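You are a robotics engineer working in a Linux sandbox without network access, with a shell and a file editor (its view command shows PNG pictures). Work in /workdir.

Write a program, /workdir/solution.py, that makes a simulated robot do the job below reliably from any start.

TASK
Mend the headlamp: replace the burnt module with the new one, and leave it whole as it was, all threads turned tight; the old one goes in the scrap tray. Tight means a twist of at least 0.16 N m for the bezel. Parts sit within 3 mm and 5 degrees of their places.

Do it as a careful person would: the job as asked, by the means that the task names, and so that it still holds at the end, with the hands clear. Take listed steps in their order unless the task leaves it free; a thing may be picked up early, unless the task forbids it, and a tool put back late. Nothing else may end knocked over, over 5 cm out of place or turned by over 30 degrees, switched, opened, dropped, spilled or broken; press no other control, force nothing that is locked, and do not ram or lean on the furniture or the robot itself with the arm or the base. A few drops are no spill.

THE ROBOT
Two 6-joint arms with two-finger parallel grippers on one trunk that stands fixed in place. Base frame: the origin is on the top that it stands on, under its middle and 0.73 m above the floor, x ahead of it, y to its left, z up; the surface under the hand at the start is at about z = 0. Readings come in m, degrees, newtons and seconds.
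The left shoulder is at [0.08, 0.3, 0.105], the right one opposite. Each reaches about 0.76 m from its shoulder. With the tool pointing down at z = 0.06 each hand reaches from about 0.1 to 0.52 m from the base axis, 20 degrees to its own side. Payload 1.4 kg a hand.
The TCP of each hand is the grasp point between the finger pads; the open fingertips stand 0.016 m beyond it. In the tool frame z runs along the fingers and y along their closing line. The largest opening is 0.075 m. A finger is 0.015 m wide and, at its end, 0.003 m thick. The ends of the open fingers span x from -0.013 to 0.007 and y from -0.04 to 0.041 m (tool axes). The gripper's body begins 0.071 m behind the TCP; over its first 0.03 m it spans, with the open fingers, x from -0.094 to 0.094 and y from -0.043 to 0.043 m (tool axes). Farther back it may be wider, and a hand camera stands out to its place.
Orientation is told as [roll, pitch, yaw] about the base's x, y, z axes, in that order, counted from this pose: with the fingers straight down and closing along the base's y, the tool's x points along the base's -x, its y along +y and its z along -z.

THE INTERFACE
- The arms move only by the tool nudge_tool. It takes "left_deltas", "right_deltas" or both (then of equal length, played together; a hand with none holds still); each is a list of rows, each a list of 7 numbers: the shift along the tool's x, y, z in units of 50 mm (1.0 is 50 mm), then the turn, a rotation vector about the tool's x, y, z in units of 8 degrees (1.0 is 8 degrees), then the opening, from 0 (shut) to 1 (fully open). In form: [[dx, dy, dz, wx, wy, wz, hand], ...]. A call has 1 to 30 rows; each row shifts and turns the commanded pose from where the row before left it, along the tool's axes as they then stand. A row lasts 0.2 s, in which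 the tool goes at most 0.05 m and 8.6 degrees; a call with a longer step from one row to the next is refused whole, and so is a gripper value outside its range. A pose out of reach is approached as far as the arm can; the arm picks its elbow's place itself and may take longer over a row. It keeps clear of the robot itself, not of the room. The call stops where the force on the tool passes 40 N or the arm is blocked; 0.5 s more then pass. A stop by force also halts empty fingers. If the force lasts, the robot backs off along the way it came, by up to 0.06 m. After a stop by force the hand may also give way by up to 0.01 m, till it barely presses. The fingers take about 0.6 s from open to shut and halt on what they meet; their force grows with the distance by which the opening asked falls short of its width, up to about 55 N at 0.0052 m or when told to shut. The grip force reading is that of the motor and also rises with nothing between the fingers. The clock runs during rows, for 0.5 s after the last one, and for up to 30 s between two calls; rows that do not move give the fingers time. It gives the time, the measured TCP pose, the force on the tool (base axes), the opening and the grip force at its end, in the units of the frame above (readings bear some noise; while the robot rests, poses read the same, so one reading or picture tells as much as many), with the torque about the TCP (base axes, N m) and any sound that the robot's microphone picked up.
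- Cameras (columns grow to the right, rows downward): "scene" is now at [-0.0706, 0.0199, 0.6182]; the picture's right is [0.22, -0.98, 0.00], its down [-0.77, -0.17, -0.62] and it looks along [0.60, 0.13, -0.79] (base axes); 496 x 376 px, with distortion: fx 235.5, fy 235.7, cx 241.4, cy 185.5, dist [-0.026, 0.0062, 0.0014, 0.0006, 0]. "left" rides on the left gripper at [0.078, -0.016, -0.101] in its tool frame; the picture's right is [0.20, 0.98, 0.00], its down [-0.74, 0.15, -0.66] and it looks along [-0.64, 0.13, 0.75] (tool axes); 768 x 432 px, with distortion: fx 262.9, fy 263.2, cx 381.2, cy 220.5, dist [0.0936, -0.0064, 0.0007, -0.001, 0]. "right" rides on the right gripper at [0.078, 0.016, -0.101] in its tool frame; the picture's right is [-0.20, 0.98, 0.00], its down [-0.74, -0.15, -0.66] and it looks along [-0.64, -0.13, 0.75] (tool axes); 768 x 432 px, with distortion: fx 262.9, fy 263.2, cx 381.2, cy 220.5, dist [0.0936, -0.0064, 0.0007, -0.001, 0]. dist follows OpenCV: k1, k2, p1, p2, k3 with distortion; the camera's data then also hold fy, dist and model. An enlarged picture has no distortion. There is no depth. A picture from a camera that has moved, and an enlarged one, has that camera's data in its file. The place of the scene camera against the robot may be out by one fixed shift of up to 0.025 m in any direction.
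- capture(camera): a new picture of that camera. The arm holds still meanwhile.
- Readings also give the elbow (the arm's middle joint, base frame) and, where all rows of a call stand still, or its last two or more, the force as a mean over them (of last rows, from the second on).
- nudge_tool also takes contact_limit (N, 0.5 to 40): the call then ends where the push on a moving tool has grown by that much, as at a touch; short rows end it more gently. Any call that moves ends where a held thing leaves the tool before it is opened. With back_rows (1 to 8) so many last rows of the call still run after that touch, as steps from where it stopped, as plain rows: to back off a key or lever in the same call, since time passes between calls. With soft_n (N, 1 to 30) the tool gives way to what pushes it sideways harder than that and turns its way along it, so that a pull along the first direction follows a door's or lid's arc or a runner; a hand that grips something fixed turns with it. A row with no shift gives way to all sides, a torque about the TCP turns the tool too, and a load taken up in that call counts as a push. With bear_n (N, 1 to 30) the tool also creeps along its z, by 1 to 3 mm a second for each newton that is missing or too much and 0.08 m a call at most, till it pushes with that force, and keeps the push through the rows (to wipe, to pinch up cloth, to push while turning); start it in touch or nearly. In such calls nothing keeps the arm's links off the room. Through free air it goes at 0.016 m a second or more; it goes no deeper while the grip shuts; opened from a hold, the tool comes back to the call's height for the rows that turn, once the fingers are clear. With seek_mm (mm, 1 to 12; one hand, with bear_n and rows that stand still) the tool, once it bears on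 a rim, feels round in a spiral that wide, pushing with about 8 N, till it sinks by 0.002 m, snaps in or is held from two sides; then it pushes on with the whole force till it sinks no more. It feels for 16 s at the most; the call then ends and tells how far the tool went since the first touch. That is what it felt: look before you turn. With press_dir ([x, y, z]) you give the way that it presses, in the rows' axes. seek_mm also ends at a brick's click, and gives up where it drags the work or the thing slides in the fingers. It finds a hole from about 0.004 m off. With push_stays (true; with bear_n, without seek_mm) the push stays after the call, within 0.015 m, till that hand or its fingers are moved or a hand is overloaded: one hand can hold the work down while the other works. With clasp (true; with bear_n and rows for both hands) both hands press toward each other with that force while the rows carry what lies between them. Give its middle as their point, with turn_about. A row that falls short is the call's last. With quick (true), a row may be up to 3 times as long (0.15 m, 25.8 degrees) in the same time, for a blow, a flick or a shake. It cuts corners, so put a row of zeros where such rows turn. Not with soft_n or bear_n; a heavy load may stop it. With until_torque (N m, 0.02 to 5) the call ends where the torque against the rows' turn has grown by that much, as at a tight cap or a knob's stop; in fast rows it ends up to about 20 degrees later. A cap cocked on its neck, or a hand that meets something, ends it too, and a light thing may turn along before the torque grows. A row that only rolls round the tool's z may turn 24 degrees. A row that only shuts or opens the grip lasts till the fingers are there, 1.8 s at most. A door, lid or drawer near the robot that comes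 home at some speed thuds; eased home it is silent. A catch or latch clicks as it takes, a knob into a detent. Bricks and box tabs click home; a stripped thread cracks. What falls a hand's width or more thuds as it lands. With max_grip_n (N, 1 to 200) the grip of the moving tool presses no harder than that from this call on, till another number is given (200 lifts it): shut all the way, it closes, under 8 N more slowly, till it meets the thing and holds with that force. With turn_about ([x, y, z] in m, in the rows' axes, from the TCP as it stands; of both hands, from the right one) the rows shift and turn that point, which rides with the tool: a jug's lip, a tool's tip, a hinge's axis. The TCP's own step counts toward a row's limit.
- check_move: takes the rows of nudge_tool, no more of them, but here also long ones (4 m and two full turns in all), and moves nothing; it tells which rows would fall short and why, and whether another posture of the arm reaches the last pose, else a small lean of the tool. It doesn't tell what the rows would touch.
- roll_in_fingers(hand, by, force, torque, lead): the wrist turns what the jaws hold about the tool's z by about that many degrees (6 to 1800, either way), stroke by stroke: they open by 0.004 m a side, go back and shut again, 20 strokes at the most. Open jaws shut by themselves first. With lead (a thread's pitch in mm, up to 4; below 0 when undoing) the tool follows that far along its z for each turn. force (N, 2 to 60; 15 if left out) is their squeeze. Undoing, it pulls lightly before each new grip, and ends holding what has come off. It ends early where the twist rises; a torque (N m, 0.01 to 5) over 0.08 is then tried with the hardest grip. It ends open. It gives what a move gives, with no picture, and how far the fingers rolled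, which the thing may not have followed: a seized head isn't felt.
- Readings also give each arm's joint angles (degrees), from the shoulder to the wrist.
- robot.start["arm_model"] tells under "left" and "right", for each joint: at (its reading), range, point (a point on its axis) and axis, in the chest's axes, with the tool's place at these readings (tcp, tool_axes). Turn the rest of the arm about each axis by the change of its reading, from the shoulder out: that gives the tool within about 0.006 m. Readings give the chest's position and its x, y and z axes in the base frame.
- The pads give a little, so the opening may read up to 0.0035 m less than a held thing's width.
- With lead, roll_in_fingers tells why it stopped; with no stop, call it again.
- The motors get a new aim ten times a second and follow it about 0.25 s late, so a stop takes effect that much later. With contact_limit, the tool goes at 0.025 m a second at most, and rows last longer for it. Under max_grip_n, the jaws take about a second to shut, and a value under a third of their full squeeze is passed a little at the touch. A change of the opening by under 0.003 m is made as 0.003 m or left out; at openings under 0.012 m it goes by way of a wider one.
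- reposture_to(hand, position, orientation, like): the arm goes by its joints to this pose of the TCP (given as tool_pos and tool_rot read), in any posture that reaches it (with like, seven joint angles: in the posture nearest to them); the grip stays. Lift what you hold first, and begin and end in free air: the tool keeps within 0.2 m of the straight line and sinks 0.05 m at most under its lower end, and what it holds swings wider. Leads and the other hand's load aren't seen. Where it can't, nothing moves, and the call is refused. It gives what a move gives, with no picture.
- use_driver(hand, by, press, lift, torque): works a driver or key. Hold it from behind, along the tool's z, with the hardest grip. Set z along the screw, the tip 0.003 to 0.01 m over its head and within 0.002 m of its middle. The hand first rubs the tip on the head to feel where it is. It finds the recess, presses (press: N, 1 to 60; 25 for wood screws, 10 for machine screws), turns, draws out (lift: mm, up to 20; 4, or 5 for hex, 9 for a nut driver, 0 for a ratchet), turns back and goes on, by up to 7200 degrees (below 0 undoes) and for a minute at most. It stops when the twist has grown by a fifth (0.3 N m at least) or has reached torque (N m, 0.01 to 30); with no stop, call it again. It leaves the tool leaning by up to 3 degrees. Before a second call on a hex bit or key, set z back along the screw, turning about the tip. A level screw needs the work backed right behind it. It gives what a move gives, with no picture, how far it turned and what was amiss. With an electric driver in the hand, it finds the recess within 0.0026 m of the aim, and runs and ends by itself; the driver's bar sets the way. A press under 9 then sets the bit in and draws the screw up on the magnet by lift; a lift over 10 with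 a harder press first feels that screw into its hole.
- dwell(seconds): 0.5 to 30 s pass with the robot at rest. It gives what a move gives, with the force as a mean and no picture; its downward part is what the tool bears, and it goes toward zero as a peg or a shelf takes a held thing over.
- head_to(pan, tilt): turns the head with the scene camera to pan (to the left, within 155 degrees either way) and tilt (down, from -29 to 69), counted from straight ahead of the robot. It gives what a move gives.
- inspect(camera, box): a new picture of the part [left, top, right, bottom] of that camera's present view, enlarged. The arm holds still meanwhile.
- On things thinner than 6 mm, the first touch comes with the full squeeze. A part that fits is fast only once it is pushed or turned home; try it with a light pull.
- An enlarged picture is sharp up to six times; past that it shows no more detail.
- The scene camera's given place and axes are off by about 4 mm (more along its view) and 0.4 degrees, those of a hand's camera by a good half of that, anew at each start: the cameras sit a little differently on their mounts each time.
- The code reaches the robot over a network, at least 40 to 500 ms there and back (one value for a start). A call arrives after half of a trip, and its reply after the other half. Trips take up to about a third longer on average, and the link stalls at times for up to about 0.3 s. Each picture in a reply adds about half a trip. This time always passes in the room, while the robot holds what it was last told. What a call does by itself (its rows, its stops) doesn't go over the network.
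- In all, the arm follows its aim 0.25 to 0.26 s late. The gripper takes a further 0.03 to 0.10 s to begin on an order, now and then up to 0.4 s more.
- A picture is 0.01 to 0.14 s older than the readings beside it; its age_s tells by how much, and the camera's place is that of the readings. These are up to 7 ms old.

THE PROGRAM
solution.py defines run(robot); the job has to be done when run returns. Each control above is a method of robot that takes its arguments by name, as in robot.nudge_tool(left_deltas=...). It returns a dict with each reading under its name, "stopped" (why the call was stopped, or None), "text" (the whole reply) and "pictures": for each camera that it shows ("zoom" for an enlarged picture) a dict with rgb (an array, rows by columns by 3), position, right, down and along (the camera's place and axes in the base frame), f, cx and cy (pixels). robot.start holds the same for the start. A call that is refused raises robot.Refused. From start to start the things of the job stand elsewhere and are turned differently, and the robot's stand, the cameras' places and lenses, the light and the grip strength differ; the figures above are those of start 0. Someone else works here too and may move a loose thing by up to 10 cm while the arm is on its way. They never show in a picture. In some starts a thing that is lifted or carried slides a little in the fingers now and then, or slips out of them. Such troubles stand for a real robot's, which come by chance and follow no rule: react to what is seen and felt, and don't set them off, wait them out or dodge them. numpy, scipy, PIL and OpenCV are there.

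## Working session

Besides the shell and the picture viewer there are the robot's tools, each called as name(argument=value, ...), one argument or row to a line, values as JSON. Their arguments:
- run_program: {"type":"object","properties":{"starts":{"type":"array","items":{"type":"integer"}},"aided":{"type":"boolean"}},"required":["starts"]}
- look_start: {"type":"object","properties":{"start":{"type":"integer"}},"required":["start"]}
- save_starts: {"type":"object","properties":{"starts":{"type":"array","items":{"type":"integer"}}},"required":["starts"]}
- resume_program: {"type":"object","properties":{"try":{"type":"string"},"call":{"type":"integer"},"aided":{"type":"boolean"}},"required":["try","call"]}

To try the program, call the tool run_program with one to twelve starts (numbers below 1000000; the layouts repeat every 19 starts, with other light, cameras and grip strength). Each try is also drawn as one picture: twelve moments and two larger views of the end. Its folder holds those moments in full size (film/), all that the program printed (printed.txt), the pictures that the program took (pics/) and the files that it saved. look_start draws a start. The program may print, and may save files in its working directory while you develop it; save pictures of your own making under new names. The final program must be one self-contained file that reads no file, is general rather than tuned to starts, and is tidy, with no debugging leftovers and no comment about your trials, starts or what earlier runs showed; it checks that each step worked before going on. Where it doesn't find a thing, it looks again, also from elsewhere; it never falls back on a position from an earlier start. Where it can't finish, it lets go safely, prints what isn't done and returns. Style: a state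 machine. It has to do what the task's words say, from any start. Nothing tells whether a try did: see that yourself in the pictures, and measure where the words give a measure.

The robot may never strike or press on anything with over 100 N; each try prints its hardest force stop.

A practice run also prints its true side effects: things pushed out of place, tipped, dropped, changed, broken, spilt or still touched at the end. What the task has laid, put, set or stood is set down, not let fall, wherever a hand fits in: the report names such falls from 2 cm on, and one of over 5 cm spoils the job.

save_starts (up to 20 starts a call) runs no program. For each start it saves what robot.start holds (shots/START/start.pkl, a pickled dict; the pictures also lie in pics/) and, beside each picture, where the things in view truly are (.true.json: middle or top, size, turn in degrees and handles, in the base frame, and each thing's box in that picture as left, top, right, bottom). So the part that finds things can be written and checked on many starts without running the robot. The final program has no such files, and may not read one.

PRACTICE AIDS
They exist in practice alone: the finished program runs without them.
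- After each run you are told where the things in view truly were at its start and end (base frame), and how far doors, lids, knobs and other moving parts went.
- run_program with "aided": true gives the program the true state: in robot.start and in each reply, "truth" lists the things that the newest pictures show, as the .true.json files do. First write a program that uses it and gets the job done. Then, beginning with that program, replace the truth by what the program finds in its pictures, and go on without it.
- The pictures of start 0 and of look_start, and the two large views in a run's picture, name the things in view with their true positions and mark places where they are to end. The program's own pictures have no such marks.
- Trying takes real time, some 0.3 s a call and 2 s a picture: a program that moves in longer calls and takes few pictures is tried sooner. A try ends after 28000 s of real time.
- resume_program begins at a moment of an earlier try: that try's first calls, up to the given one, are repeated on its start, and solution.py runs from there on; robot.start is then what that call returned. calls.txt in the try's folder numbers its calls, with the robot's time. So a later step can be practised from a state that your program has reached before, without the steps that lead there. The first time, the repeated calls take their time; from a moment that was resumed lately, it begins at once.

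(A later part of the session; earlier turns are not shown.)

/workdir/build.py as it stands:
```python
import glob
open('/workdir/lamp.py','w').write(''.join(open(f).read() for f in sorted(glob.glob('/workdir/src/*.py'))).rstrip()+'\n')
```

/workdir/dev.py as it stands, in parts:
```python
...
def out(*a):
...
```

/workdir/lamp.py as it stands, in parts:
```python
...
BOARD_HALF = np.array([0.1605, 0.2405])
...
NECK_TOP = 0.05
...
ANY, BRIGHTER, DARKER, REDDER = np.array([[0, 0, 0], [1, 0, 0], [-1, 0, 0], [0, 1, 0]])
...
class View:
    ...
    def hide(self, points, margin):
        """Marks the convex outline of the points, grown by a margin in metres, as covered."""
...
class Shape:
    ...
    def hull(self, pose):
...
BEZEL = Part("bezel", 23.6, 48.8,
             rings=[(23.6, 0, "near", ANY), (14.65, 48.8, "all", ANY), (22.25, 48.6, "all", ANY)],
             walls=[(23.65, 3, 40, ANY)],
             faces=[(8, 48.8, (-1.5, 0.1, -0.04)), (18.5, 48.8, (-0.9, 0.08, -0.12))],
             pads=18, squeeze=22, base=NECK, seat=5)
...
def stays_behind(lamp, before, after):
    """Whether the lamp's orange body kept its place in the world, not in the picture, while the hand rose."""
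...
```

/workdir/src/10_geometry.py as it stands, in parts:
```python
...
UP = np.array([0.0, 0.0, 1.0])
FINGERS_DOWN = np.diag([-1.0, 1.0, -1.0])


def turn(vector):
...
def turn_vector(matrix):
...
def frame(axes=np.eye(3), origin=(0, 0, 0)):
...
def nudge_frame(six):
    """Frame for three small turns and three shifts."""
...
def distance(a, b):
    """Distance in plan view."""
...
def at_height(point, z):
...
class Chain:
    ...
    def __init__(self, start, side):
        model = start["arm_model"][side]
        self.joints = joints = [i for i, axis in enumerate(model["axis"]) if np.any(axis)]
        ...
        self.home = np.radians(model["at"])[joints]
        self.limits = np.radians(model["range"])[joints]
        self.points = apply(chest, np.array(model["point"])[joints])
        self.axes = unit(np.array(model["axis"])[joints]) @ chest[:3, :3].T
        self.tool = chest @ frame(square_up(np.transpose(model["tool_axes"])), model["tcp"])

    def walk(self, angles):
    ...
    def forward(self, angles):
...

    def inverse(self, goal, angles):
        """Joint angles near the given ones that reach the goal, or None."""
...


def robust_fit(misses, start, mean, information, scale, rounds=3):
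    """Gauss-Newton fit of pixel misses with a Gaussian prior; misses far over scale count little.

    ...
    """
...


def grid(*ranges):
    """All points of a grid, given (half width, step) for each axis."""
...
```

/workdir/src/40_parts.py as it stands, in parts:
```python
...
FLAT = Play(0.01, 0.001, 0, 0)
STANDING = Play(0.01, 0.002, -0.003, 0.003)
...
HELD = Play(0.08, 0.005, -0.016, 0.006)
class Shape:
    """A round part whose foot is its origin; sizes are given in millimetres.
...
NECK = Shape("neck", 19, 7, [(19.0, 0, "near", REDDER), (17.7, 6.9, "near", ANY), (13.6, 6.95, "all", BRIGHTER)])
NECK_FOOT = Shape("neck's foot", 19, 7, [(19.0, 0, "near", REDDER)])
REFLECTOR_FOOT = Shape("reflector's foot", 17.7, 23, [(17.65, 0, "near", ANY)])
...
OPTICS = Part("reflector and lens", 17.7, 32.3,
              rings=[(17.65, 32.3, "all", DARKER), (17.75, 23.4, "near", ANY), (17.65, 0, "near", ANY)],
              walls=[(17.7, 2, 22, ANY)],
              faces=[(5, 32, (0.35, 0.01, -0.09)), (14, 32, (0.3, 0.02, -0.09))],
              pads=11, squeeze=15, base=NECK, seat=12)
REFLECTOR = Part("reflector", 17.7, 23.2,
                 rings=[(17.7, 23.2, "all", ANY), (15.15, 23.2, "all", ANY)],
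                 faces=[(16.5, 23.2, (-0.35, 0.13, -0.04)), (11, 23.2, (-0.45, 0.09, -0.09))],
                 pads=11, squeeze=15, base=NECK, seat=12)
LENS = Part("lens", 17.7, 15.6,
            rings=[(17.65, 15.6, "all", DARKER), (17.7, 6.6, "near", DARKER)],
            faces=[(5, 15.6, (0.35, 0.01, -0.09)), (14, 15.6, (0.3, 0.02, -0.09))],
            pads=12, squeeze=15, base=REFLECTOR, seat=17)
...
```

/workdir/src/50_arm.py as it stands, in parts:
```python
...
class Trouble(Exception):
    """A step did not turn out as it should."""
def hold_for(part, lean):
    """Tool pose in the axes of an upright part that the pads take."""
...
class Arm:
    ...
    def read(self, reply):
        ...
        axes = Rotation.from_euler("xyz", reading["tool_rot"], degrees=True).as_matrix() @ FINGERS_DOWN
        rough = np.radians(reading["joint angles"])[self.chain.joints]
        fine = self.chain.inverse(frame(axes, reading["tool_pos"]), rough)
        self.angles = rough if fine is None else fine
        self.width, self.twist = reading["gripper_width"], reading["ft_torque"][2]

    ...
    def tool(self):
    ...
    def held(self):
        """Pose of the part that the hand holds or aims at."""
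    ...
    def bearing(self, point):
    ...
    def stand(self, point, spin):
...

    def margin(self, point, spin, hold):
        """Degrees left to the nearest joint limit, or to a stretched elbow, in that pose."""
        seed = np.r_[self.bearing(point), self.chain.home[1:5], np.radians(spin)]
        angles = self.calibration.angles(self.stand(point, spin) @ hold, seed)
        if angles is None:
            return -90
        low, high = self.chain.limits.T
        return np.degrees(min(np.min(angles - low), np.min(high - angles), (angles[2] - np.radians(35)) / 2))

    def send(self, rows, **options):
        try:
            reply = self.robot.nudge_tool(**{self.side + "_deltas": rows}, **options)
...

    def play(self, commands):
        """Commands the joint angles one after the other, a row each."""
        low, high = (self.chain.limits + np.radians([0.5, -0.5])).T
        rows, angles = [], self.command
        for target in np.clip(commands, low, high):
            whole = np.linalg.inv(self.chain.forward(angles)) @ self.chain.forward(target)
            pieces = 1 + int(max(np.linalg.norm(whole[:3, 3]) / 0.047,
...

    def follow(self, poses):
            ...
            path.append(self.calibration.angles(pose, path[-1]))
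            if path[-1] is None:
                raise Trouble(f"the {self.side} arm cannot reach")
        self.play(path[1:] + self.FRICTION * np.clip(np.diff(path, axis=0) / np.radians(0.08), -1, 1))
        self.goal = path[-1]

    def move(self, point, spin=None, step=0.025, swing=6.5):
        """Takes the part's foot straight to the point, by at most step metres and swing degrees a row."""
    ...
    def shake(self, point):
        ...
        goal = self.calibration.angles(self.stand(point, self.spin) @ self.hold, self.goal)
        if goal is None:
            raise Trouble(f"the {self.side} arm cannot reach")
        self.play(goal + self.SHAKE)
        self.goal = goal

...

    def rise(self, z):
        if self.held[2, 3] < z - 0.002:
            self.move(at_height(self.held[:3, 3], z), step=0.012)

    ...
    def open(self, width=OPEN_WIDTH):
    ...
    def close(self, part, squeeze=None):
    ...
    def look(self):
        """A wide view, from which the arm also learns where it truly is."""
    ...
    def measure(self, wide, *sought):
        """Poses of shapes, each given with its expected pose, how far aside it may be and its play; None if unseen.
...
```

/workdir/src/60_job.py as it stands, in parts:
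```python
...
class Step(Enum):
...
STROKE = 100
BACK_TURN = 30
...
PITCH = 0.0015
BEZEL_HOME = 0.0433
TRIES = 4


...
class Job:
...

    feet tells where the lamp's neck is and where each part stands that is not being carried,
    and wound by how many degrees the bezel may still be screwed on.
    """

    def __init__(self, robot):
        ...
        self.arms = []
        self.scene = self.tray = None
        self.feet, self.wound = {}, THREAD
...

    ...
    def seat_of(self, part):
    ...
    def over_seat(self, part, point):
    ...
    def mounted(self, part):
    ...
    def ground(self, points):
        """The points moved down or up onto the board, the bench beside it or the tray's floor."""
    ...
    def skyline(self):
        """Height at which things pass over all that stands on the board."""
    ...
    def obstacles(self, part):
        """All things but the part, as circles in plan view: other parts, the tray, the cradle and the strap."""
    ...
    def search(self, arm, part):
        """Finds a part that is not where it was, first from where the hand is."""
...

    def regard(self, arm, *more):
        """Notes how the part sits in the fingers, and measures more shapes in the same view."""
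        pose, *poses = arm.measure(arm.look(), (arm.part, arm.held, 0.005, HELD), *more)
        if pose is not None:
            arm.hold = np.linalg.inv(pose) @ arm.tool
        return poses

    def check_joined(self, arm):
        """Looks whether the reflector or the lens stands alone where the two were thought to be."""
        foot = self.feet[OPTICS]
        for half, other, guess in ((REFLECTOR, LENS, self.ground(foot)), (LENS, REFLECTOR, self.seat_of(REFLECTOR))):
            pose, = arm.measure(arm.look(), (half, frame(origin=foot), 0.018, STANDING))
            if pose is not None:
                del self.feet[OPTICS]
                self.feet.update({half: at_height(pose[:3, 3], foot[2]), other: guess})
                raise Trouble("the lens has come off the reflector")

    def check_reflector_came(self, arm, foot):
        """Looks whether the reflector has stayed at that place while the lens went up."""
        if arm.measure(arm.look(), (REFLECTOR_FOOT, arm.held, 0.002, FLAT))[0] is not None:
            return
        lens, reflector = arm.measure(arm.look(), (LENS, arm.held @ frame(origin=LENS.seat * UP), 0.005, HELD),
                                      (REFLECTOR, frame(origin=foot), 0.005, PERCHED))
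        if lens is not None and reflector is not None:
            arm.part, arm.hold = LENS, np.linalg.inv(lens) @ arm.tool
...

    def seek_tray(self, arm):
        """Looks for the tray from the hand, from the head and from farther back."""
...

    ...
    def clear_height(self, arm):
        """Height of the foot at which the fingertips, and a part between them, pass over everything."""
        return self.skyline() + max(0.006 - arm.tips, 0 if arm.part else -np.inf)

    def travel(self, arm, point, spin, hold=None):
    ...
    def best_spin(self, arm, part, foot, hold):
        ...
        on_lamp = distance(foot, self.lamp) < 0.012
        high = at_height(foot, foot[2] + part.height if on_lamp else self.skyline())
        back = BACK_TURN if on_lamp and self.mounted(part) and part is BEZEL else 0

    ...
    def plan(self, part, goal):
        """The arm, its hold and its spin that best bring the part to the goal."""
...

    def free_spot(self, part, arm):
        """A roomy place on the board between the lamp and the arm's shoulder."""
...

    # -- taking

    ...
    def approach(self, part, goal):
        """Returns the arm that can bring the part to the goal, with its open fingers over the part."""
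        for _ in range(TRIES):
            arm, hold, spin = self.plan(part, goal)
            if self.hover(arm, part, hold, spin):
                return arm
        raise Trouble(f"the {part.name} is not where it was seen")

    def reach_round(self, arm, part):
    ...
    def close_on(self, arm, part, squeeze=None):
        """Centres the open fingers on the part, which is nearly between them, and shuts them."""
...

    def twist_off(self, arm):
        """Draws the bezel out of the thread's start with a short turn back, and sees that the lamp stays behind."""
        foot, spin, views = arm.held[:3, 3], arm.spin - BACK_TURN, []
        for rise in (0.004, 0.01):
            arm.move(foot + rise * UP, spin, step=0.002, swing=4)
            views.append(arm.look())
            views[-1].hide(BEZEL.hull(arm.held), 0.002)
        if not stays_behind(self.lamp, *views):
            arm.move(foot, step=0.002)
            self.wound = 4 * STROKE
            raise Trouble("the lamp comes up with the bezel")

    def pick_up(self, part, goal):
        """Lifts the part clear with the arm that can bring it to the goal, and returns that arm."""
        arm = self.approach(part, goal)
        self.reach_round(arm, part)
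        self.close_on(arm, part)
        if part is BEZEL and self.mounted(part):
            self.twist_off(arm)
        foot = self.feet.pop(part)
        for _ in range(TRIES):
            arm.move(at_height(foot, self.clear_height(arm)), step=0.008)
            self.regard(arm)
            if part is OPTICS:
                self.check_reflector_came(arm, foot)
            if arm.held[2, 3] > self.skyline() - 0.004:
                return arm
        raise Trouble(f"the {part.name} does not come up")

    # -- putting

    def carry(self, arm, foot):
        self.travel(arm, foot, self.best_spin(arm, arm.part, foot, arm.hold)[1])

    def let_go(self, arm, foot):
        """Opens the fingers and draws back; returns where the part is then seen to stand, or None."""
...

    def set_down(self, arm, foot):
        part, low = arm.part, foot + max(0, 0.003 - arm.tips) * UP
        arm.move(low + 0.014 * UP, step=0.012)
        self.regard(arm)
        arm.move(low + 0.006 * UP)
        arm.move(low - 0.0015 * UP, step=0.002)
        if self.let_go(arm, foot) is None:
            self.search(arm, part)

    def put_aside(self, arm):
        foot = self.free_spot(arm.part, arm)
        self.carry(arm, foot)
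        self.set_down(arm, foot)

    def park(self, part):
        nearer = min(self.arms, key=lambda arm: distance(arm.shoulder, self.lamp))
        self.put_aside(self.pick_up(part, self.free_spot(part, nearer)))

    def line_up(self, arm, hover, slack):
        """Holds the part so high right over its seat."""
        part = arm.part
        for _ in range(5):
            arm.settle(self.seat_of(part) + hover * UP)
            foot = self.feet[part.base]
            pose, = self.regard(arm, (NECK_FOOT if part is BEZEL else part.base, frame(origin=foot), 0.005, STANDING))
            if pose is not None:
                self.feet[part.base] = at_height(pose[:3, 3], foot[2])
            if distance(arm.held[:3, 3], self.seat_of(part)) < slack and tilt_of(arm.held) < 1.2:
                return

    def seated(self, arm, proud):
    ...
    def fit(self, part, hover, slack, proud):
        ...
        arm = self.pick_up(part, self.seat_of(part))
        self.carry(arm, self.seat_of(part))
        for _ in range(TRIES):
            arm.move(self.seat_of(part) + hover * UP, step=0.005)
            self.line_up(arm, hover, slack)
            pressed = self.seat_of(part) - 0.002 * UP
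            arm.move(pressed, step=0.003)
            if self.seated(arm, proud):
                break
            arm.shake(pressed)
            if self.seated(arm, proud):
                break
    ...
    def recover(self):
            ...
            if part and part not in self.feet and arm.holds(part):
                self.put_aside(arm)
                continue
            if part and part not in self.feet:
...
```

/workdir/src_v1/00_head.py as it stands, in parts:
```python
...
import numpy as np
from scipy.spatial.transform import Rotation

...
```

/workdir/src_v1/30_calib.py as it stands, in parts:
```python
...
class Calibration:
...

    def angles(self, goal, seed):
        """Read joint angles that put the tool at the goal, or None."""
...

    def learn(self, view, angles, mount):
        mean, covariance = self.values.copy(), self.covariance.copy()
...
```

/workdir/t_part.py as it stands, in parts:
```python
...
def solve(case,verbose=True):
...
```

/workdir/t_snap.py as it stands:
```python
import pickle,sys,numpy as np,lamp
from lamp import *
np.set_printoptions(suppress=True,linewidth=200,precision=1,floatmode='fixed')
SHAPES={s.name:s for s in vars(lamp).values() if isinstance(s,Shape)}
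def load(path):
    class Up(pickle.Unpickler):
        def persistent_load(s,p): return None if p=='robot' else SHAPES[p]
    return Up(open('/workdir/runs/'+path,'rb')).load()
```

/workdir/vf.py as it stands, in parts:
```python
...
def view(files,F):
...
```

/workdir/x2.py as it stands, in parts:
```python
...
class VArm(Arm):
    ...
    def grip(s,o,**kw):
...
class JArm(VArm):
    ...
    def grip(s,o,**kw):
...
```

```bash
cd /workdir && cat > ed.py <<'EOF'
def sub(f,a,b):
    f='/workdir/'+f; s=open(f).read(); assert s.count(a)==1,(f,a,s.count(a)); open(f,'w').write(s.replace(a,b))
def between(f,a,b,new):
    """replace from the start of a up to (not including) b"""
    f='/workdir/'+f; s=open(f).read(); assert s.count(a)==1,(f,a,s.count(a)); i=s.index(a); j=s.index(b,i+1) if b else len(s); open(f,'w').write(s[:i]+new+s[j:])
EOF
python3 - <<'EOF'
from ed import *
between('src/10_geometry.py','    def inverse(self, goal, angles):','def robust_fit','''    def inverse(self, goal, angles, low=-np.inf, high=np.inf):
        """Joint angles near the given ones that reach the goal; at the bounds the tool leans to get near it."""
        for _ in range(40):
            pose, points, axes = self.walk(angles)
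            miss = np.r_[goal[:3, 3] - pose[:3, 3], 0.05 * turn_vector(goal[:3, :3] @ pose[:3, :3].T)]
            slope = np.vstack([np.cross(axes, pose[:3, 3] - points).T, 0.05 * axes.T])
            step = np.linalg.solve(slope.T @ slope + 1e-7 * np.eye(6), slope.T @ miss)
            slope[:, ((angles <= low) & (step < 0)) | ((angles >= high) & (step > 0))] = 0
            step = np.linalg.solve(slope.T @ slope + 1e-7 * np.eye(6), slope.T @ miss)
            angles = np.clip(angles + step / max(1.0, np.abs(step).max() / 0.3), low, high)
            if np.abs(step).max() < 1e-4:
                break
        return angles


''')
sub('src/10_geometry.py','''        self.limits = np.radians(model["range"])[joints]
''','''        self.limits = np.radians(model["range"])[joints]
        self.limits[2, 0] = STRAIGHTEST_ELBOW
''')
sub('src/10_geometry.py','''FINGERS_DOWN = np.diag([-1.0, 1.0, -1.0])
''','''FINGERS_DOWN = np.diag([-1.0, 1.0, -1.0])
STRAIGHTEST_ELBOW = np.radians(30)
''')
between('src/30_calib.py','    def angles(self, goal, seed):','    def learn(self','''    def bounds(self):
        """Lowest and highest read angles at which both the reading and the joint itself keep off the stops."""
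        low, high = self.chain.limits.T
        return low + 0.015 - np.minimum(self.values[:6], 0), high - 0.015 - np.maximum(self.values[:6], 0)

    def angles(self, goal, seed):
        """Read joint angles that put the tool at the goal, or as near as it gets."""
        offsets = self.values[:6] + self.values[6:12]
        goal = np.linalg.inv(self.base @ nudge_frame(self.values[12:])) @ goal
        return self.chain.inverse(goal, seed + offsets, *(self.bounds() + offsets)) - offsets

''')
sub('src/50_arm.py','''        rough = np.radians(reading["joint angles"])[self.chain.joints]
        fine = self.chain.inverse(frame(axes, reading["tool_pos"]), rough)
        self.angles = rough if fine is None else fine
''','''        rough = np.radians(reading["joint angles"])[self.chain.joints]
        self.angles = self.chain.inverse(frame(axes, reading["tool_pos"]), rough)
''')
between('src/50_arm.py','    def margin(self','    def send(self','''    def margin(self, point, spin, hold):
        """Degrees left to the nearest joint limit in that pose; below zero, by how much the tool must lean."""
        goal = self.stand(point, spin) @ hold
        seed = np.r_[self.bearing(point), self.chain.home[1:5], -np.radians(spin)]
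        seed[[0, 5]] *= self.chain.axes[[0, 5], 2]
        angles, (low, high) = self.calibration.angles(goal, seed), self.calibration.bounds()
        room = np.minimum(angles - low, high - angles) * [1, 1, 0.4, 1, 1, 1]
        lean = turn_vector(goal[:3, :3].T @ self.calibration.tool(angles)[:3, :3])
        return np.degrees(room.min() - np.linalg.norm(lean))

''')
sub('src/50_arm.py','''        low, high = (self.chain.limits + np.radians([0.5, -0.5])).T
        rows, angles = [], self.command
        for target in np.clip(commands, low, high):
''','''        low, high = self.calibration.bounds()
        rows, angles = [], self.command
        for target in np.clip(commands, low - 0.007, high + 0.007):
''')
sub('src/50_arm.py','''            if path[-1] is None:
                raise Trouble(f"the {self.side} arm cannot reach")
''','')
sub('src/50_arm.py','''        if goal is None:
            raise Trouble(f"the {self.side} arm cannot reach")
''','')
sub('src/40_parts.py','''NECK_FOOT = Shape("neck's foot", 19, 7, [(19.0, 0, "near", REDDER)])''','''NECK_SIDE = Shape("neck's side", 19, 7, NECK.rings[:2])''')
J='src/60_job.py'
sub(J,'NECK_FOOT if','NECK_SIDE if')
between(J,'    def regard(self, arm','    def seek_tray','''    def regard(self, arm, *more):
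        """Notes how the part sits in the fingers, and measures more shapes in the same view."""
        pose, *poses = arm.measure(arm.look(), (arm.part, arm.held, 0.005, HELD), *more)
        if pose is None:
            raise Trouble(f"the {arm.part.name} has shifted in the fingers")
        arm.hold = np.linalg.inv(pose) @ arm.tool
        return poses

    def check_reflector(self, arm):
        """The fingers close on the reflector and the lens alike, so they cannot feel the reflector's loss."""
        if arm.part is OPTICS and arm.measure(arm.look(), (REFLECTOR_FOOT, arm.held, 0.002, FLAT))[0] is None:
            raise Trouble("the reflector is not seen under the lens")

    def check_joined(self, arm):
        """Looks whether the reflector or the lens stands alone where the two were thought to be."""
        foot = self.feet[OPTICS]
        for half, other, guess in ((REFLECTOR, LENS, self.ground(foot)), (LENS, REFLECTOR, self.vacated)):
            pose, = arm.measure(arm.look(), (half, frame(origin=foot), 0.018, STANDING))
            if pose is not None:
                del self.feet[OPTICS]
                self.feet.update({half: at_height(pose[:3, 3], foot[2]), other: guess})
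                raise Trouble("the lens has come off the reflector")

''')
sub(J,'''    feet tells where the lamp's neck is and where each part stands that is not being carried,
    and wound by how many degrees the bezel may still be screwed on.
''','''    feet tells where the lamp's neck is and where each part stands that is not being carried, vacated where
    a part was last lifted from, and wound by how many degrees the bezel may still be screwed on.
''')
sub(J,'self.scene = self.tray = None','self.scene = self.tray = self.vacated = None')
sub(J,'''        return self.skyline() + max(0.006 - arm.tips, 0 if arm.part else -np.inf)
''','''        lowest = min(0, arm.tips) if arm.part else arm.tips
        return self.skyline() + 0.005 - lowest
''')
sub(J,'''        high = at_height(foot, foot[2] + part.height if on_lamp else self.skyline())
''','''        high = at_height(foot, max(self.skyline(), foot[2] + part.height + 0.008))
''')
between(J,'    def free_spot(self','    # -- taking','''    def free_spot(self, part, arm, *shunned):
        """A roomy place on the board between the lamp and the arm's shoulder."""
        circles = self.obstacles(part) + [(place, 0.025) for place in shunned]

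        def merit(spot):
            room = min(distance(spot, place) - radius for place, radius in circles) - part.radius
            return 10 * min(room, 0.035) - abs(distance(spot, arm.shoulder) - 0.27) - distance(spot, self.lamp)

        spots = grid((BOARD_HALF[0] - 0.0365, 0.0155), (BOARD_HALF[1] - 0.0405, 0.02), (0, 1))
        return max(self.ground(spots), key=merit)

''')
between(J,'        foot = self.feet.pop(part)\n','    # -- putting','''        self.vacated = self.feet.pop(part)
        for _ in range(TRIES):
            arm.move(at_height(self.vacated, self.clear_height(arm)), step=0.008)
            self.regard(arm)
            self.check_reflector(arm)
            if arm.held[2, 3] > self.skyline():
                return arm
        raise Trouble(f"the {part.name} does not come up")

''')
between(J,'    def set_down(self','    def line_up','''    def set_down(self, arm, foot):
        part = arm.part
        arm.move(foot + 0.014 * UP, step=0.012)
        self.regard(arm)
        arm.move(foot + 0.006 * UP)
        arm.move(foot - 0.0015 * UP, step=0.002)
        if self.let_go(arm, foot) is None:
            self.search(arm, part)

    def stand_aside(self, arm):
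        """Stands the part on the board however low it hangs: on landing it slides up in a loosened grip."""
        part, hold = arm.part, arm.hold
        foot = self.free_spot(part, arm, self.vacated)
        arm.hold = frame(origin=(part.height - arm.tips) * UP) @ hold
        self.carry(arm, foot)
        arm.move(foot + 0.005 * UP, step=0.012)
        arm.hold = hold
        arm.close(part, LOOSE_GRIP)
        arm.move(foot + (0.003 - arm.tips) * UP, step=0.003)
        if self.let_go(arm, foot) is None:
            self.search(arm, part)

    def park(self, part):
        nearer = min(self.arms, key=lambda arm: distance(arm.shoulder, self.lamp))
        arm = self.pick_up(part, self.free_spot(part, nearer))
        foot = self.free_spot(part, arm)
        self.carry(arm, foot)
        self.set_down(arm, foot)

''')
sub(J,'self.put_aside(arm)\n                continue','self.stand_aside(arm)\n                continue')
sub(J,'''        self.carry(arm, self.seat_of(part))
        for _ in range(TRIES):
            arm.move(self.seat_of(part) + hover * UP, step=0.005)
            self.line_up(arm, hover, slack)
''','''        for _ in range(TRIES):
            self.carry(arm, self.seat_of(part))
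            arm.move(self.seat_of(part) + hover * UP, step=0.005)
            self.line_up(arm, hover, slack)
            self.check_reflector(arm)
''')
sub(J,'''            if self.seated(arm, proud):
                break
        else:''','''            if self.seated(arm, proud):
                break
            self.tried[arm, arm.spin] += 1
        else:''')
sub(J,'BEZEL_HOME = 0.0433\n','BEZEL_HOME = 0.0433\nLOOSE_GRIP = 5\n')
EOF
python3 build.py; python3 - <<'EOF'
from t_snap import *
import time
job,g=load('029_start207/state_217_FIT_OPTICS.pkl')
for a in job.arms:
  a.chain.limits[2,0]=STRAIGHTEST_ELBOW
  for lean in (0,10):
    for z in (.055,.0953,.12,.15):
      print(a.side,lean,z,np.array([a.margin(at_height(job.lamp,z),s,hold_for(OPTICS,lean)) for s in (0,30,60,90,100,-30,-60,-90,-100)]))
t=time.time(); print(job.plan(OPTICS,job.seat_of(OPTICS))[::2],time.time()-t)
a=job.arms[0]
for z in (.12,.15,.18):
  for d in (0,.1,.2,.3):
    G=a.stand(at_height(job.lamp+[d,0,0],z),0)@hold_for(OPTICS,0); q=a.calibration.angles(G,a.goal); T=a.calibration.tool(q); print(z,d,np.degrees(q),(T[:3,3]-G[:3,3])*1000,np.degrees(turn_vector(G[:3,:3].T@T[:3,:3])))
EOF
```

```text
left 0 0.055 [ 9.7 10.6 12.9 15.6 16.4 10.7 13.1 15.8 16.7]
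left 0 0.0953 [-0.2  0.7  3.4  6.4  7.4  0.9  3.7  6.7  7.6]
left 0 0.12 [-4.1 -3.5 -1.8  0.4  1.4 -3.4 -1.7  0.7  1.6]
left 0 0.15 [-9.1 -8.5 -6.8 -4.7 -4.0 -8.4 -6.6 -4.5 -3.8]
left 10 0.055 [20.2 20.2 20.3 15.5 13.7 20.2 20.0 15.0 13.3]
left 10 0.0953 [15.7 14.6 11.2  6.3  4.5 14.4 10.8  5.8  4.1]
left 10 0.12 [ 9.6  8.5  5.0  0.2 -1.0  8.2  4.6 -0.2 -1.3]
left 10 0.15 [ 1.3  0.1 -1.9 -4.8 -5.8 -0.0 -2.1 -5.1 -6.1]
right 0 0.055 [ 8.4  9.3 11.8 14.8 15.7  9.6 12.3 15.3 16.2]
right 0 0.0953 [-1.1 -0.5  2.1  5.6  6.6 -0.3  2.8  6.1  7.1]
right 0 0.12 [-4.9 -4.4 -2.6 -0.4  0.5 -4.1 -2.2 -0.0  1.1]
right 0 0.15 [-9.8 -9.2 -7.4 -5.2 -4.5 -9.0 -7.0 -4.8 -4.1]
right 10 0.055 [19.2 19.2 19.3 15.1 13.4 19.2 19.1 14.1 12.4]
right 10 0.0953 [15.0 14.0 10.6  5.8  4.1 13.5  9.8  4.8  3.1]
right 10 0.12 [ 8.8  7.7  4.4 -0.2 -1.3  7.3  3.6 -0.8 -1.9]
right 10 0.15 [ 0.1 -0.5 -2.3 -5.0 -6.0 -0.7 -2.7 -5.6 -6.6]
[<lamp.Arm object at 0x7f8bdb35cd70>, 0] 0.34963274002075195
0.12 0 [50.8 34.8 53.6 82.8 90.1  2.2] [-0.2  0.3 -0.5] [ 0.1 -4.1 -0.0]
0.12 0.1 [40.9 47.2 32.2 82.8 90.1  2.1] [-1.2  1.0 -1.5] [  0.3 -13.2  -0.0]
0.12 0.2 [ 38.4  49.0  30.9  82.8 111.9  45.2] [-53.9  32.8  -6.5] [-14.8 -21.0 -40.6]
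0.12 0.3 [28.6 54.0 30.9 44.7 90.1  2.0] [-6.4  3.6 -3.8] [  0.8 -45.7  -0.1]
0.15 0 [50.8 30.9 52.4 82.8 90.1  2.2] [-0.5  0.6 -1.2] [ 0.2 -9.1 -0.0]
0.15 0.1 [40.9 43.9 31.1 82.8 90.1  2.1] [-1.5  1.3 -2.1] [  0.4 -17.5  -0.1]
0.15 0.2 [26.1 46.9 30.9 82.8 76.4 42.6] [-55.8  33.6  -9.6] [ 17.9 -10.2 -46.2]
0.15 0.3 [28.6 51.3 30.9 44.1 90.1  2.0] [-6.7  3.7 -4.4] [  0.8 -49.0  -0.1]
0.18 0 [50.8 27.5 50.6 82.8 90.0  2.2] [-0.6  0.8 -2.0] [  0.3 -14.3  -0.0]
0.18 0.1 [40.9 40.3 30.9 82.8 90.0  2.2] [-5.1  4.5 -3.7] [  0.5 -21.4  -0.2]
0.18 0.2 [21.7 46.1 30.9 82.8 62.5 44.3] [-55.2  32.8 -12.7] [ 31.6  -7.3 -49.4]
0.18 0.3 [28.6 48.8 30.9 43.1 90.1  2.0] [-7.0  3.9 -5.1] [  0.9 -52.6  -0.2]
```

```bash
cd /workdir && python3 - <<'EOF'
from ed import *
sub('src/10_geometry.py','''            step = np.linalg.solve(slope.T @ slope + 1e-7 * np.eye(6), slope.T @ miss)
            slope[:, ((angles <= low) & (step < 0)) | ((angles >= high) & (step > 0))] = 0
            step = np.linalg.solve(slope.T @ slope + 1e-7 * np.eye(6), slope.T @ miss)
            angles = np.clip(angles + step / max(1.0, np.abs(step).max() / 0.3), low, high)
            if np.abs(step).max() < 1e-4:
''','''            room = np.clip([low - angles, high - angles], -0.3, 0.3)
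            step = lsq_linear(slope, miss, room, method="bvls").x
            angles = angles + step
            if np.abs(step).max() < 1e-4:
''')
sub('src/10_geometry.py','''        for _ in range(40):
            pose, points, axes = self.walk(angles)''','''        angles = np.clip(angles, low, high)
        for _ in range(25):
            pose, points, axes = self.walk(angles)''')
sub('src/00_head.py','from scipy.spatial','from scipy.optimize import lsq_linear\nfrom scipy.spatial')
EOF
python3 build.py; python3 - <<'EOF'
from t_snap import *
import time
job,g=load('029_start207/state_217_FIT_OPTICS.pkl')
for a in job.arms:
  a.chain.limits[2,0]=STRAIGHTEST_ELBOW
  for lean in (0,25):
    for z in (.055,.12):
      print(a.side,lean,z,np.array([a.margin(at_height(job.lamp,z),s,hold_for(OPTICS,lean)) for s in (0,30,60,90,100,-30,-60,-90,-100)]))
t=time.time(); print(job.plan(OPTICS,job.seat_of(OPTICS))[::2],time.time()-t)
a=job.arms[0]
for z in (.12,.18):
  for d in (0,.1,.2,.3,.5):
    G=a.stand(at_height(job.lamp+[d,0,0],z),0)@hold_for(OPTICS,0); q=a.calibration.angles(G,a.goal); T=a.calibration.tool(q); print(z,d,np.degrees(q),(T[:3,3]-G[:3,3])*1000,np.degrees(turn_vector(G[:3,:3].T@T[:3,:3])))
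e=[]
for i in range(200):
    q=a.goal+np.random.randn(6)*.1; r=a.chain.inverse(a.chain.forward(q),q+np.random.randn(6)*.002); e.append(np.abs(r-q).max())
print(max(e))
EOF
```

```text
left 0 0.055 [ 9.7 10.6 12.9 15.6 16.4 10.7 13.1 15.8 16.7]
left 0 0.12 [-4.1 -3.5 -1.8  0.4  1.4 -3.4 -1.7  0.7  1.6]
left 25 0.055 [28.5 27.7 24.6 13.4  7.6 27.5 24.3 11.8  6.1]
left 25 0.12 [23.2 22.1 15.7 -1.1 -4.7 21.9 14.3 -2.1 -5.6]
right 0 0.055 [ 8.4  9.3 11.8 14.8 15.7  9.6 12.3 15.3 16.2]
right 0 0.12 [-4.9 -4.4 -2.6 -0.4  0.5 -4.1 -2.2 -0.0  1.1]
right 25 0.055 [28.0 27.0 24.0 13.7  7.7 26.6 23.2 10.3  4.5]
right 25 0.12 [22.5 21.5 16.2 -1.0 -4.5 21.0 13.1 -3.0 -6.5]
[<lamp.Arm object at 0x7f165e5a4050>, 0] 0.42888951301574707
0.12 0 [50.8 34.8 53.6 82.8 90.1  2.2] [-0.2  0.3 -0.5] [ 0.1 -4.1 -0.0]
0.12 0.1 [40.9 47.2 32.2 82.8 90.1  2.1] [-1.2  1.0 -1.5] [  0.3 -13.2  -0.0]
0.12 0.2 [33.8 49.7 30.9 65.7 90.1  2.0] [-3.7  2.5 -2.8] [  0.6 -29.0  -0.1]
0.12 0.3 [28.6 54.0 30.9 44.7 90.1  2.0] [-6.4  3.6 -3.8] [  0.8 -45.7  -0.1]
0.12 0.5 [ 24.2  72.7  30.9 -18.4 101.6   4.4] [-37.3  13.3  -5.4] [ -3.8 -90.2  -9.2]
0.18 0 [50.8 27.5 50.6 82.8 90.0  2.2] [-0.6  0.8 -2.0] [  0.3 -14.3  -0.0]
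0.18 0.1 [40.9 40.3 30.9 82.0 90.0  2.1] [-2.6  2.3 -3.0] [  0.5 -22.2  -0.1]
0.18 0.2 [33.8 43.5 30.9 64.1 90.0  2.1] [-4.4  3.0 -4.1] [  0.7 -36.9  -0.1]
0.18 0.3 [28.6 48.8 30.9 43.1 90.1  2.0] [-7.0  3.9 -5.1] [  0.9 -52.6  -0.2]
0.18 0.5 [24.0 64.1 30.9 -4.9 99.6 -2.2] [-56.6  23.8 -11.5] [ -7.8 -84.9  -2.1]
1.7520642714430323e-09
```

```bash
cd /workdir && python3 - <<'EOF'
from ed import *
J='src/60_job.py'
sub(J,"BACK_TURN if on_lamp and self.mounted(part) and part is BEZEL else 0","BACK_TURN if on_lamp and part is BEZEL else 0")
between(J,'    def twist_off(self','    # -- putting','''    def twist_off(self, arm):
        """Draws the bezel out of the thread's start with a short turn back, and sees that the lamp stays behind."""
        foot, spin, views = arm.held[:3, 3], arm.spin - BACK_TURN, []
        for rise in (0.004, 0.01):
            arm.move(foot + rise * UP, spin, step=0.002, swing=4)
            views.append(arm.look())
            views[-1].hide(BEZEL.hull(arm.held), 0.002)
        if not stays_behind(self.lamp, *views):
            arm.move(foot, step=0.002)
            self.feet[BEZEL], self.wound = foot, 4 * STROKE
            raise Trouble("the lamp comes up with the bezel")

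    def lift(self, arm):
        foot = arm.held[:3, 3]
        if arm.part is BEZEL and self.over_seat(BEZEL, foot) and foot[2] < NECK_TOP + 0.003:
            self.twist_off(arm)
        arm.rise(self.clear_height(arm), step=0.008)

    def pick_up(self, part, goal):
        """Lifts the part clear with the arm that can bring it to the goal, and returns that arm."""
        arm = self.approach(part, goal)
        self.reach_round(arm, part)
        self.close_on(arm, part)
        self.vacated = self.feet.pop(part)
        for _ in range(TRIES):
            self.lift(arm)
            self.regard(arm)
            self.check_reflector(arm)
            if arm.held[2, 3] > self.skyline():
                return arm
        raise Trouble(f"the {part.name} does not come up")

''')
sub(J,'''            self.tried[arm, arm.spin] += 1
        else:''','''            self.tried[arm, arm.spin] += 1
            self.lift(arm)
        else:''')
sub(J,'''        foot = self.free_spot(part, arm, self.vacated)
''','''        foot = self.free_spot(part, arm, self.vacated)
        self.lift(arm)
''')
sub('src/50_arm.py','''    def rise(self, z):
        if self.held[2, 3] < z - 0.002:
            self.move(at_height(self.held[:3, 3], z), step=0.012)''','''    def rise(self, z, step=0.012):
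        if self.held[2, 3] < z - 0.002:
            self.move(at_height(self.held[:3, 3], z), step=step)''')
EOF
python3 build.py
cat > exp.py <<'EOF'
from dev import *
def holding(side,part,lean=0,spin=0):
    def script(job):
        for a in job.arms:
            a.chain.limits[2,0]=STRAIGHTEST_ELBOW; a.read(G['last']); a.command=a.goal=a.angles
        arm=job.arms[side=='right']; arm.part,arm.opening,arm.hold,arm.spin=part,0.,hold_for(part,lean),spin
        job.vacated=job.feet.pop(part)
        try: job.regard(arm); job.check_reflector(arm); out('NO ALARM')
        except Trouble: pass
        job.step=Step.RECOVER; job.run()
    return script
SCRIPTS={355:('029_start213/state_196_FIT_OPTICS.pkl',holding('left',OPTICS)),
         351:('029_start215/state_202_FIT_OPTICS.pkl',holding('right',OPTICS))}
EOF
cat > stub.py <<'EOF'
import sys
sys.path.insert(0,'/workdir')
import dev
from exp import SCRIPTS
def run(robot):
    t=robot.start['clock']
    dev.run(robot,*(SCRIPTS[min(SCRIPTS,key=lambda k:abs(k-t))] if t>1 else ()))
EOF
cp stub.py solution.py; python3 -c "import solution"; sed -n 213p runs/029_start215/calls.txt
```

```text
213 351.3 s nudge_tool
```

resume_program(
  try="029_start213",
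  call=208,
  aided=true,
)

```text
start 213: the program ran to its end; ended at 719 s after 225 calls; force stops 0; side effects: none; picture: runs/030_start213/film.png
truly, at the start (base frame, m): new module middle [0.329, -0.15, 0.023], turned 168.0 degrees; lens middle [0.22, 0.0, 0.08], turned -90.0 degrees; bezel middle [0.22, 0.0, 0.067], turned -90.0 degrees; scrap tray top [0.316, 0.021, 0.016], turned -118.0 degrees; scrap tray middle [0.316, 0.021, 0.022], turned -118.0 degrees; headlamp leaflet middle [0.533, 0.0, 0.133], turned -90.0 degrees; headlamp board middle [0.265, 0.0, 0.012], turned -90.0 degrees; headlamp body middle [0.219, 0.0, 0.031], turned -90.0 degrees
truly, at the end (base frame, m): lens middle [0.22, 0.001, 0.08], turned 168.0 degrees; bezel middle [0.22, 0.0, 0.067], turned -7.0 degrees; burnt module middle [0.319, 0.021, 0.027], turned -13.0 degrees; scrap tray top [0.316, 0.021, 0.016], turned -118.0 degrees; scrap tray middle [0.316, 0.021, 0.022], turned -118.0 degrees; headlamp board middle [0.265, 0.0, 0.012], turned -90.0 degrees; headlamp body middle [0.219, 0.0, 0.031], turned -91.0 degrees; headlamp leaflet middle [0.533, 0.0, 0.133], turned -90.0 degrees
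Trying to free the hands: the lens has come off the reflector.
The headlamp is mended and the burnt module is in the scrap tray.
```

```bash
cd /workdir; ./sh.sh 030_start213 0 FIT_BEZEL | cut -c1-140 | grep -v "TRUTH.*tilt 0" | head -80
```

```text
[0 355s] TRUTH lens [296.0 139.0 64.0] tilt 3 yaw -61.0
[197 331s] TRUTH lens [296.0 139.0 62.0] tilt 3 yaw -61.0
[198 331s] fit reflector and lens [288.3 142.7 67.5] tilt [-1.8 1.5] share 0.21
[198 331s] !!!! TROUBLE the reflector and lens has shifted in the fingers
[198 331s] ===== RECOVER
[199 357s] TRUTH lens [296.0 139.0 69.0] tilt 3 yaw -61.0
[199 357s] move l foot [297.1 139.4 76.6] tilt 0.2 spin 0 err [0.9 0.4 2.4] F [-0.4, -0.5, -0.4] tw 0.02 w 0.0338
[200 359s] TRUTH lens [297.0 139.0 97.0] tilt 3 yaw -61.0
[200 359s] move l foot [297.6 139.0 78.3] tilt 0.5 spin 0 err [ 0.1 -0.2 4.1] F [-1.1, 1.8, -1.6] tw -0.01 w 0.0338
[201 366s] TRUTH lens [143.0 -78.0 95.0] tilt 3 yaw 154.0
[201 366s] move l foot [141.5 -80.2 79.4] tilt 0.8 spin 100 err [-0.0 0.2 5.1] F [0.4, 3.5, -1.8] tw 0.02 w 0.0338
[202 367s] TRUTH lens [143.0 -78.0 37.0] tilt 3 yaw 154.0
[202 367s] move l foot [142.8 -80.5 21.9] tilt 1.0 spin 100 err [1.2 0.2 4.9] F [-0.2, -1.0, 1.4] tw 0.02 w 0.0338
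[203 369s] TRUTH lens [143.0 -77.0 35.0] tilt 3 yaw 154.0
[203 369s] close l foot [141.6 -79.3 45.0] tilt 0.7 spin 100 err [0.3 0.8 2.7] F [-0.2, 1.9, 1.3] tw 0.0 w 0.0342 6.1
[204 372s] TRUTH lens [144.0 -79.0 12.0] tilt 1 yaw 154.0
[204 372s] move l foot [142.9 -80.9 19.8] tilt 1.0 spin 100 err [ 1.6 -0.8 11.8] F [-0.7, 0.3, 3.9] tw -0.01 w 0.0342
[205 373s] open l foot [143.1 -80.7 13.8] tilt 1.1 spin 100 err [ 1.7 -0.5 5.7] F [-0.2, -0.3, 0.6] tw -0.06 w 0.0511 0.1
[206 375s] move l foot [144.5 -82.3 73.7] tilt 1.1 spin 100 err [ 1.1 -1.4 6.4] F [0.2, -0.4, -0.5] tw 0.0 w 0.0511
[208 375s] fit reflector and lens [142.5 -78.0 9.8] tilt [0.2 0.2] share 0.25
[210 375s] fit reflector [147.9 -77.1 12.8] tilt [ 0.0 -0.0] share 0.29
[212 375s] fit lens [142.6 -78.0 11.9] tilt [-0.2 0.1] share 0.97
[212 375s] !!!! TROUBLE the lens has come off the reflector
[212 375s] ===== RECOVER
[212 375s] ===== JOIN_OPTICS
[212 375s] PLAN reflector left lean 0 0
[214 387s] move l foot [296.9 138.0 73.3] tilt 0.9 spin 0 err [ 0.9 -1.1 6.1] F [-1.7, 0.7, -1.1] tw -0.03 w 0.0511
[215 388s] open l foot [296.9 137.9 73.4] tilt 0.9 spin 0 err [ 1.0 -1.2 6.2] F [-1.2, 0.3, -0.6] tw -0.02 w 0.0634 0.1
[217 388s] fit reflector [300.8 142.3 10.8] tilt [ 0.1 -0.0] share 0.97
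[217 388s] PLAN lens left lean 0 60
[218 395s] move l foot [143.7 -78.2 72.9] tilt 0.6 spin 60 err [ 0.9 -0.1 6.6] F [-0.4, 3.6, -2.3] tw 0.04 w 0.0634
[219 396s] open l foot [143.6 -78.5 73.0] tilt 0.7 spin 60 err [ 0.7 -0.4 6.7] F [-0.2, 3.9, -1.1] tw 0.03 w 0.0634 0.1
[221 396s] fit lens [143.5 -79.0 11.4] tilt [-0.1 -0.0] share 0.99
[222 398s] move l foot [145.2 -79.1 77.7] tilt 0.8 spin 60 err [ 1.3 -0.3 6.4] F [0.6, -1.0, -0.5] tw -0.01 w 0.0634
[223 400s] move l foot [146.1 -80.0 18.5] tilt 1.0 spin 60 err [ 2.1 -1.1 6.5] F [-1.0, 0.5, 0.7] tw 0.01 w 0.0634
[224 403s] shake l foot [147.6 -79.4 16.8] tilt 0.9 spin 60 err [ 3.6 -0.7 4.8] F [0.4, -3.4, 0.3] tw 0.02 w 0.0634
[226 403s] fit lens [143.4 -78.9 11.6] tilt [0.0 0.1] share 0.98
[227 407s] shake l foot [145.0 -80.3 15.9] tilt 0.8 spin 60 err [ 1.1 -1.5 3.9] F [-0.4, 2.8, 0.3] tw 0.01 w 0.0634
[229 407s] fit lens [143.5 -78.5 11.8] tilt [-0.0 0.1] share 0.98
[230 411s] shake l foot [144.5 -79.5 14.2] tilt 0.5 spin 60 err [ 0.8 -1.0 2.2] F [0.2, 0.5, -0.8] tw -0.01 w 0.0634
[232 411s] fit lens [143.5 -78.1 11.8] tilt [0.0 0.1] share 0.98
[233 415s] TRUTH lens [145.0 -80.0 12.0] tilt 1 yaw 153.0
[233 415s] close l foot [144.0 -79.6 14.5] tilt 0.5 spin 60 err [ 0.4 -1.1 2.3] F [0.3, 0.0, -0.5] tw 0.01 w 0.0338 12.8
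[234 418s] TRUTH lens [145.0 -80.0 73.0] tilt 1 yaw 153.0
[234 418s] move l foot [144.4 -79.7 75.3] tilt 0.4 spin 60 err [ 0.2 -0.2 1.0] F [-0.5, 3.5, -1.1] tw -0.04 w 0.0338
[236 418s] fit lens [144.9 -80.1 73.5] tilt [-0.7 0.2] share 0.98
[237 424s] TRUTH lens [301.0 139.0 76.0] tilt 1 yaw -101.0
[237 424s] move l foot [301.9 140.8 75.0] tilt 0.3 spin 0 err [ 1.3 -1.3 0.8] F [-0.3, 0.5, -0.9] tw -0.02 w 0.0338
[238 426s] TRUTH lens [300.0 140.0 45.0] tilt 1 yaw -101.0
[238 426s] move l foot [301.2 141.5 44.3] tilt 0.2 spin 0 err [ 0.5 -0.6 1.3] F [-0.1, -0.4, 1.1] tw 0.0 w 0.0338
[239 429s] shake l foot [300.8 141.2 44.0] tilt 0.2 spin 0 err [ 0.2 -0.9 1.0] F [-0.5, 0.8, -0.3] tw 0.02 w 0.0338
[241 429s] fit lens [301.3 140.2 43.9] tilt [-0.1 0.4] share 0.94
[241 429s] fit reflector [301.0 142.6 11.3] tilt [-0.0 0.1] share 0.92
[242 433s] shake l foot [300.8 141.8 43.9] tilt 0.3 spin 0 err [-0.2 -0.7 0.9] F [-0.3, 0.3, -0.4] tw -0.01 w 0.0338
[244 433s] fit lens [300.6 141.9 43.9] tilt [-0.2 0.2] share 0.96
[244 433s] fit reflector [300.5 142.6 11.9] tilt [-0.0 0.1] share 0.97
[245 436s] move l foot [300.5 141.7 27.8] tilt 0.2 spin 0 err [-0.0 -0.8 0.9] F [0.1, -0.8, 2.4] tw 0.02 w 0.0338
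[247 436s] fit lens [300.5 142.1 28.1] tilt [-0.2 0.0] share 0.82
[248 438s] open l foot [299.6 142.5 25.6] tilt 0.5 spin 0 err [-0.6 -0.4 -1.8] F [-0.5, -0.9, -0.1] tw 0.01 w 0.0511 0.0
[249 440s] move l foot [299.6 142.9 64.9] tilt 0.2 spin 0 err [-0.1 0.5 1.2] F [-1.2, -0.4, -0.8] tw 0.02 w 0.0511
[251 440s] fit lens [300.6 142.1 27.7] tilt [-0.1 0.0] share 0.85
[251 440s] ===== FIT_OPTICS
[251 440s] PLAN reflector and lens left lean 0 0
[252 442s] move l foot [300.5 142.4 68.9] tilt 0.3 spin 0 err [-0.1 -0.0 1.7] F [-2.0, 1.8, -0.3] tw -0.01 w 0.0511
[253 444s] open l foot [300.2 142.6 68.0] tilt 0.2 spin 0 err [-0.2 0.1 0.7] F [-2.1, 0.3, 0.6] tw -0.02 w 0.063 0.0
[255 444s] fit reflector and lens [300.6 142.2 11.2] tilt [-0.1 -0.4] share 0.69
[256 446s] move l foot [300.1 141.6 69.7] tilt 0.2 spin 0 err [-0.4 -0.6 1.7] F [-1.8, 2.2, -1.5] tw -0.02 w 0.063
[257 448s] move l foot [300.3 141.9 12.3] tilt 0.1 spin 0 err [-0.3 -0.3 0.3] F [-0.1, 0.6, 1.5] tw 0.01 w 0.063
[258 451s] shake l foot [300.5 142.4 12.3] tilt 0.1 spin 0 err [-0.1 0.1 0.3] F [-0.4, -0.2, 0.8] tw 0.0 w 0.063
[260 451s] fit reflector and lens [300.8 142.0 11.5] tilt [-0.6 -0.5] share 0.71
[261 455s] close l foot [300.4 142.0 12.1] tilt 0.1 spin 0 err [-0.3 -0.3 0.4] F [0.0, 0.1, 0.6] tw 0.0 w 0.0342 15.0
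[262 458s] move l foot [300.2 142.0 74.7] tilt 0.1 spin 0 err [-0.2 -0.0 0.4] F [-0.6, 0.1, -1.1] tw -0.02 w 0.0342
[264 458s] fit reflector and lens [300.2 142.7 74.4] tilt [-0.3 0.1] share 0.86
[266 458s] fit reflector's foot [300.3 142.7 74.9] tilt [-0.3 0.1] share 0.82
[267 465s] TRUTH reflector [220.0 2.0 73.0] tilt 1 yaw -143.0
[267 465s] TRUTH lens [220.0 1.0 90.0] tilt 1 yaw 169.0
[267 465s] move l foot [219.1 0.7 74.5] tilt 0.2 spin 60 err [-0.4 0.7 0.2] F [-1.6, 2.0, -1.5] tw 0.04 w 0.0342
[268 466s] move l foot [220.2 -1.1 70.7] tilt 0.3 spin 60 err [ 0.6 -1.0 0.7] F [0.1, -0.6, 0.5] tw -0.01 w 0.0342
[269 469s] shake l foot [219.3 -1.0 70.1] tilt 0.2 spin 60 err [-0.2 -0.9 0.1] F [-0.2, 0.2, -0.9] tw -0.03 w 0.0342
[271 469s] fit reflector and lens [218.7 -0.2 69.0] tilt [ 0.2 -0.1] share 0.96
```

resume_program(
  try="029_start215",
  call=213,
  aided=true,
)

```text
start 215: the program ran to its end; ended at 697 s after 224 calls; force stops 0; side effects: none; picture: runs/031_start215/film.png
truly, at the start (base frame, m): new module middle [0.434, -0.12, 0.023], turned -35.0 degrees; lens middle [0.32, -0.05, 0.08], turned -90.0 degrees; bezel middle [0.32, -0.05, 0.067], turned -90.0 degrees; scrap tray top [0.415, 0.135, 0.016], turned -90.0 degrees; scrap tray middle [0.415, 0.135, 0.022], turned -90.0 degrees; headlamp board middle [0.365, -0.05, 0.012], turned -90.0 degrees; headlamp body middle [0.319, -0.05, 0.031], turned -90.0 degrees; headlamp leaflet middle [0.633, -0.05, 0.133], turned -90.0 degrees
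truly, at the end (base frame, m): lens middle [0.319, -0.049, 0.08], turned -50.0 degrees; bezel middle [0.32, -0.05, 0.067], turned 88.0 degrees; burnt module middle [0.418, 0.134, 0.027], turned -119.0 degrees; scrap tray top [0.415, 0.135, 0.016], turned -90.0 degrees; scrap tray middle [0.415, 0.135, 0.022], turned -90.0 degrees; headlamp body middle [0.319, -0.05, 0.031], turned -91.0 degrees; headlamp board middle [0.365, -0.05, 0.012], turned -90.0 degrees
Trying to put back the reflector and lens: the reflector is not seen under the lens.
The headlamp is mended and the burnt module is in the scrap tray.
```

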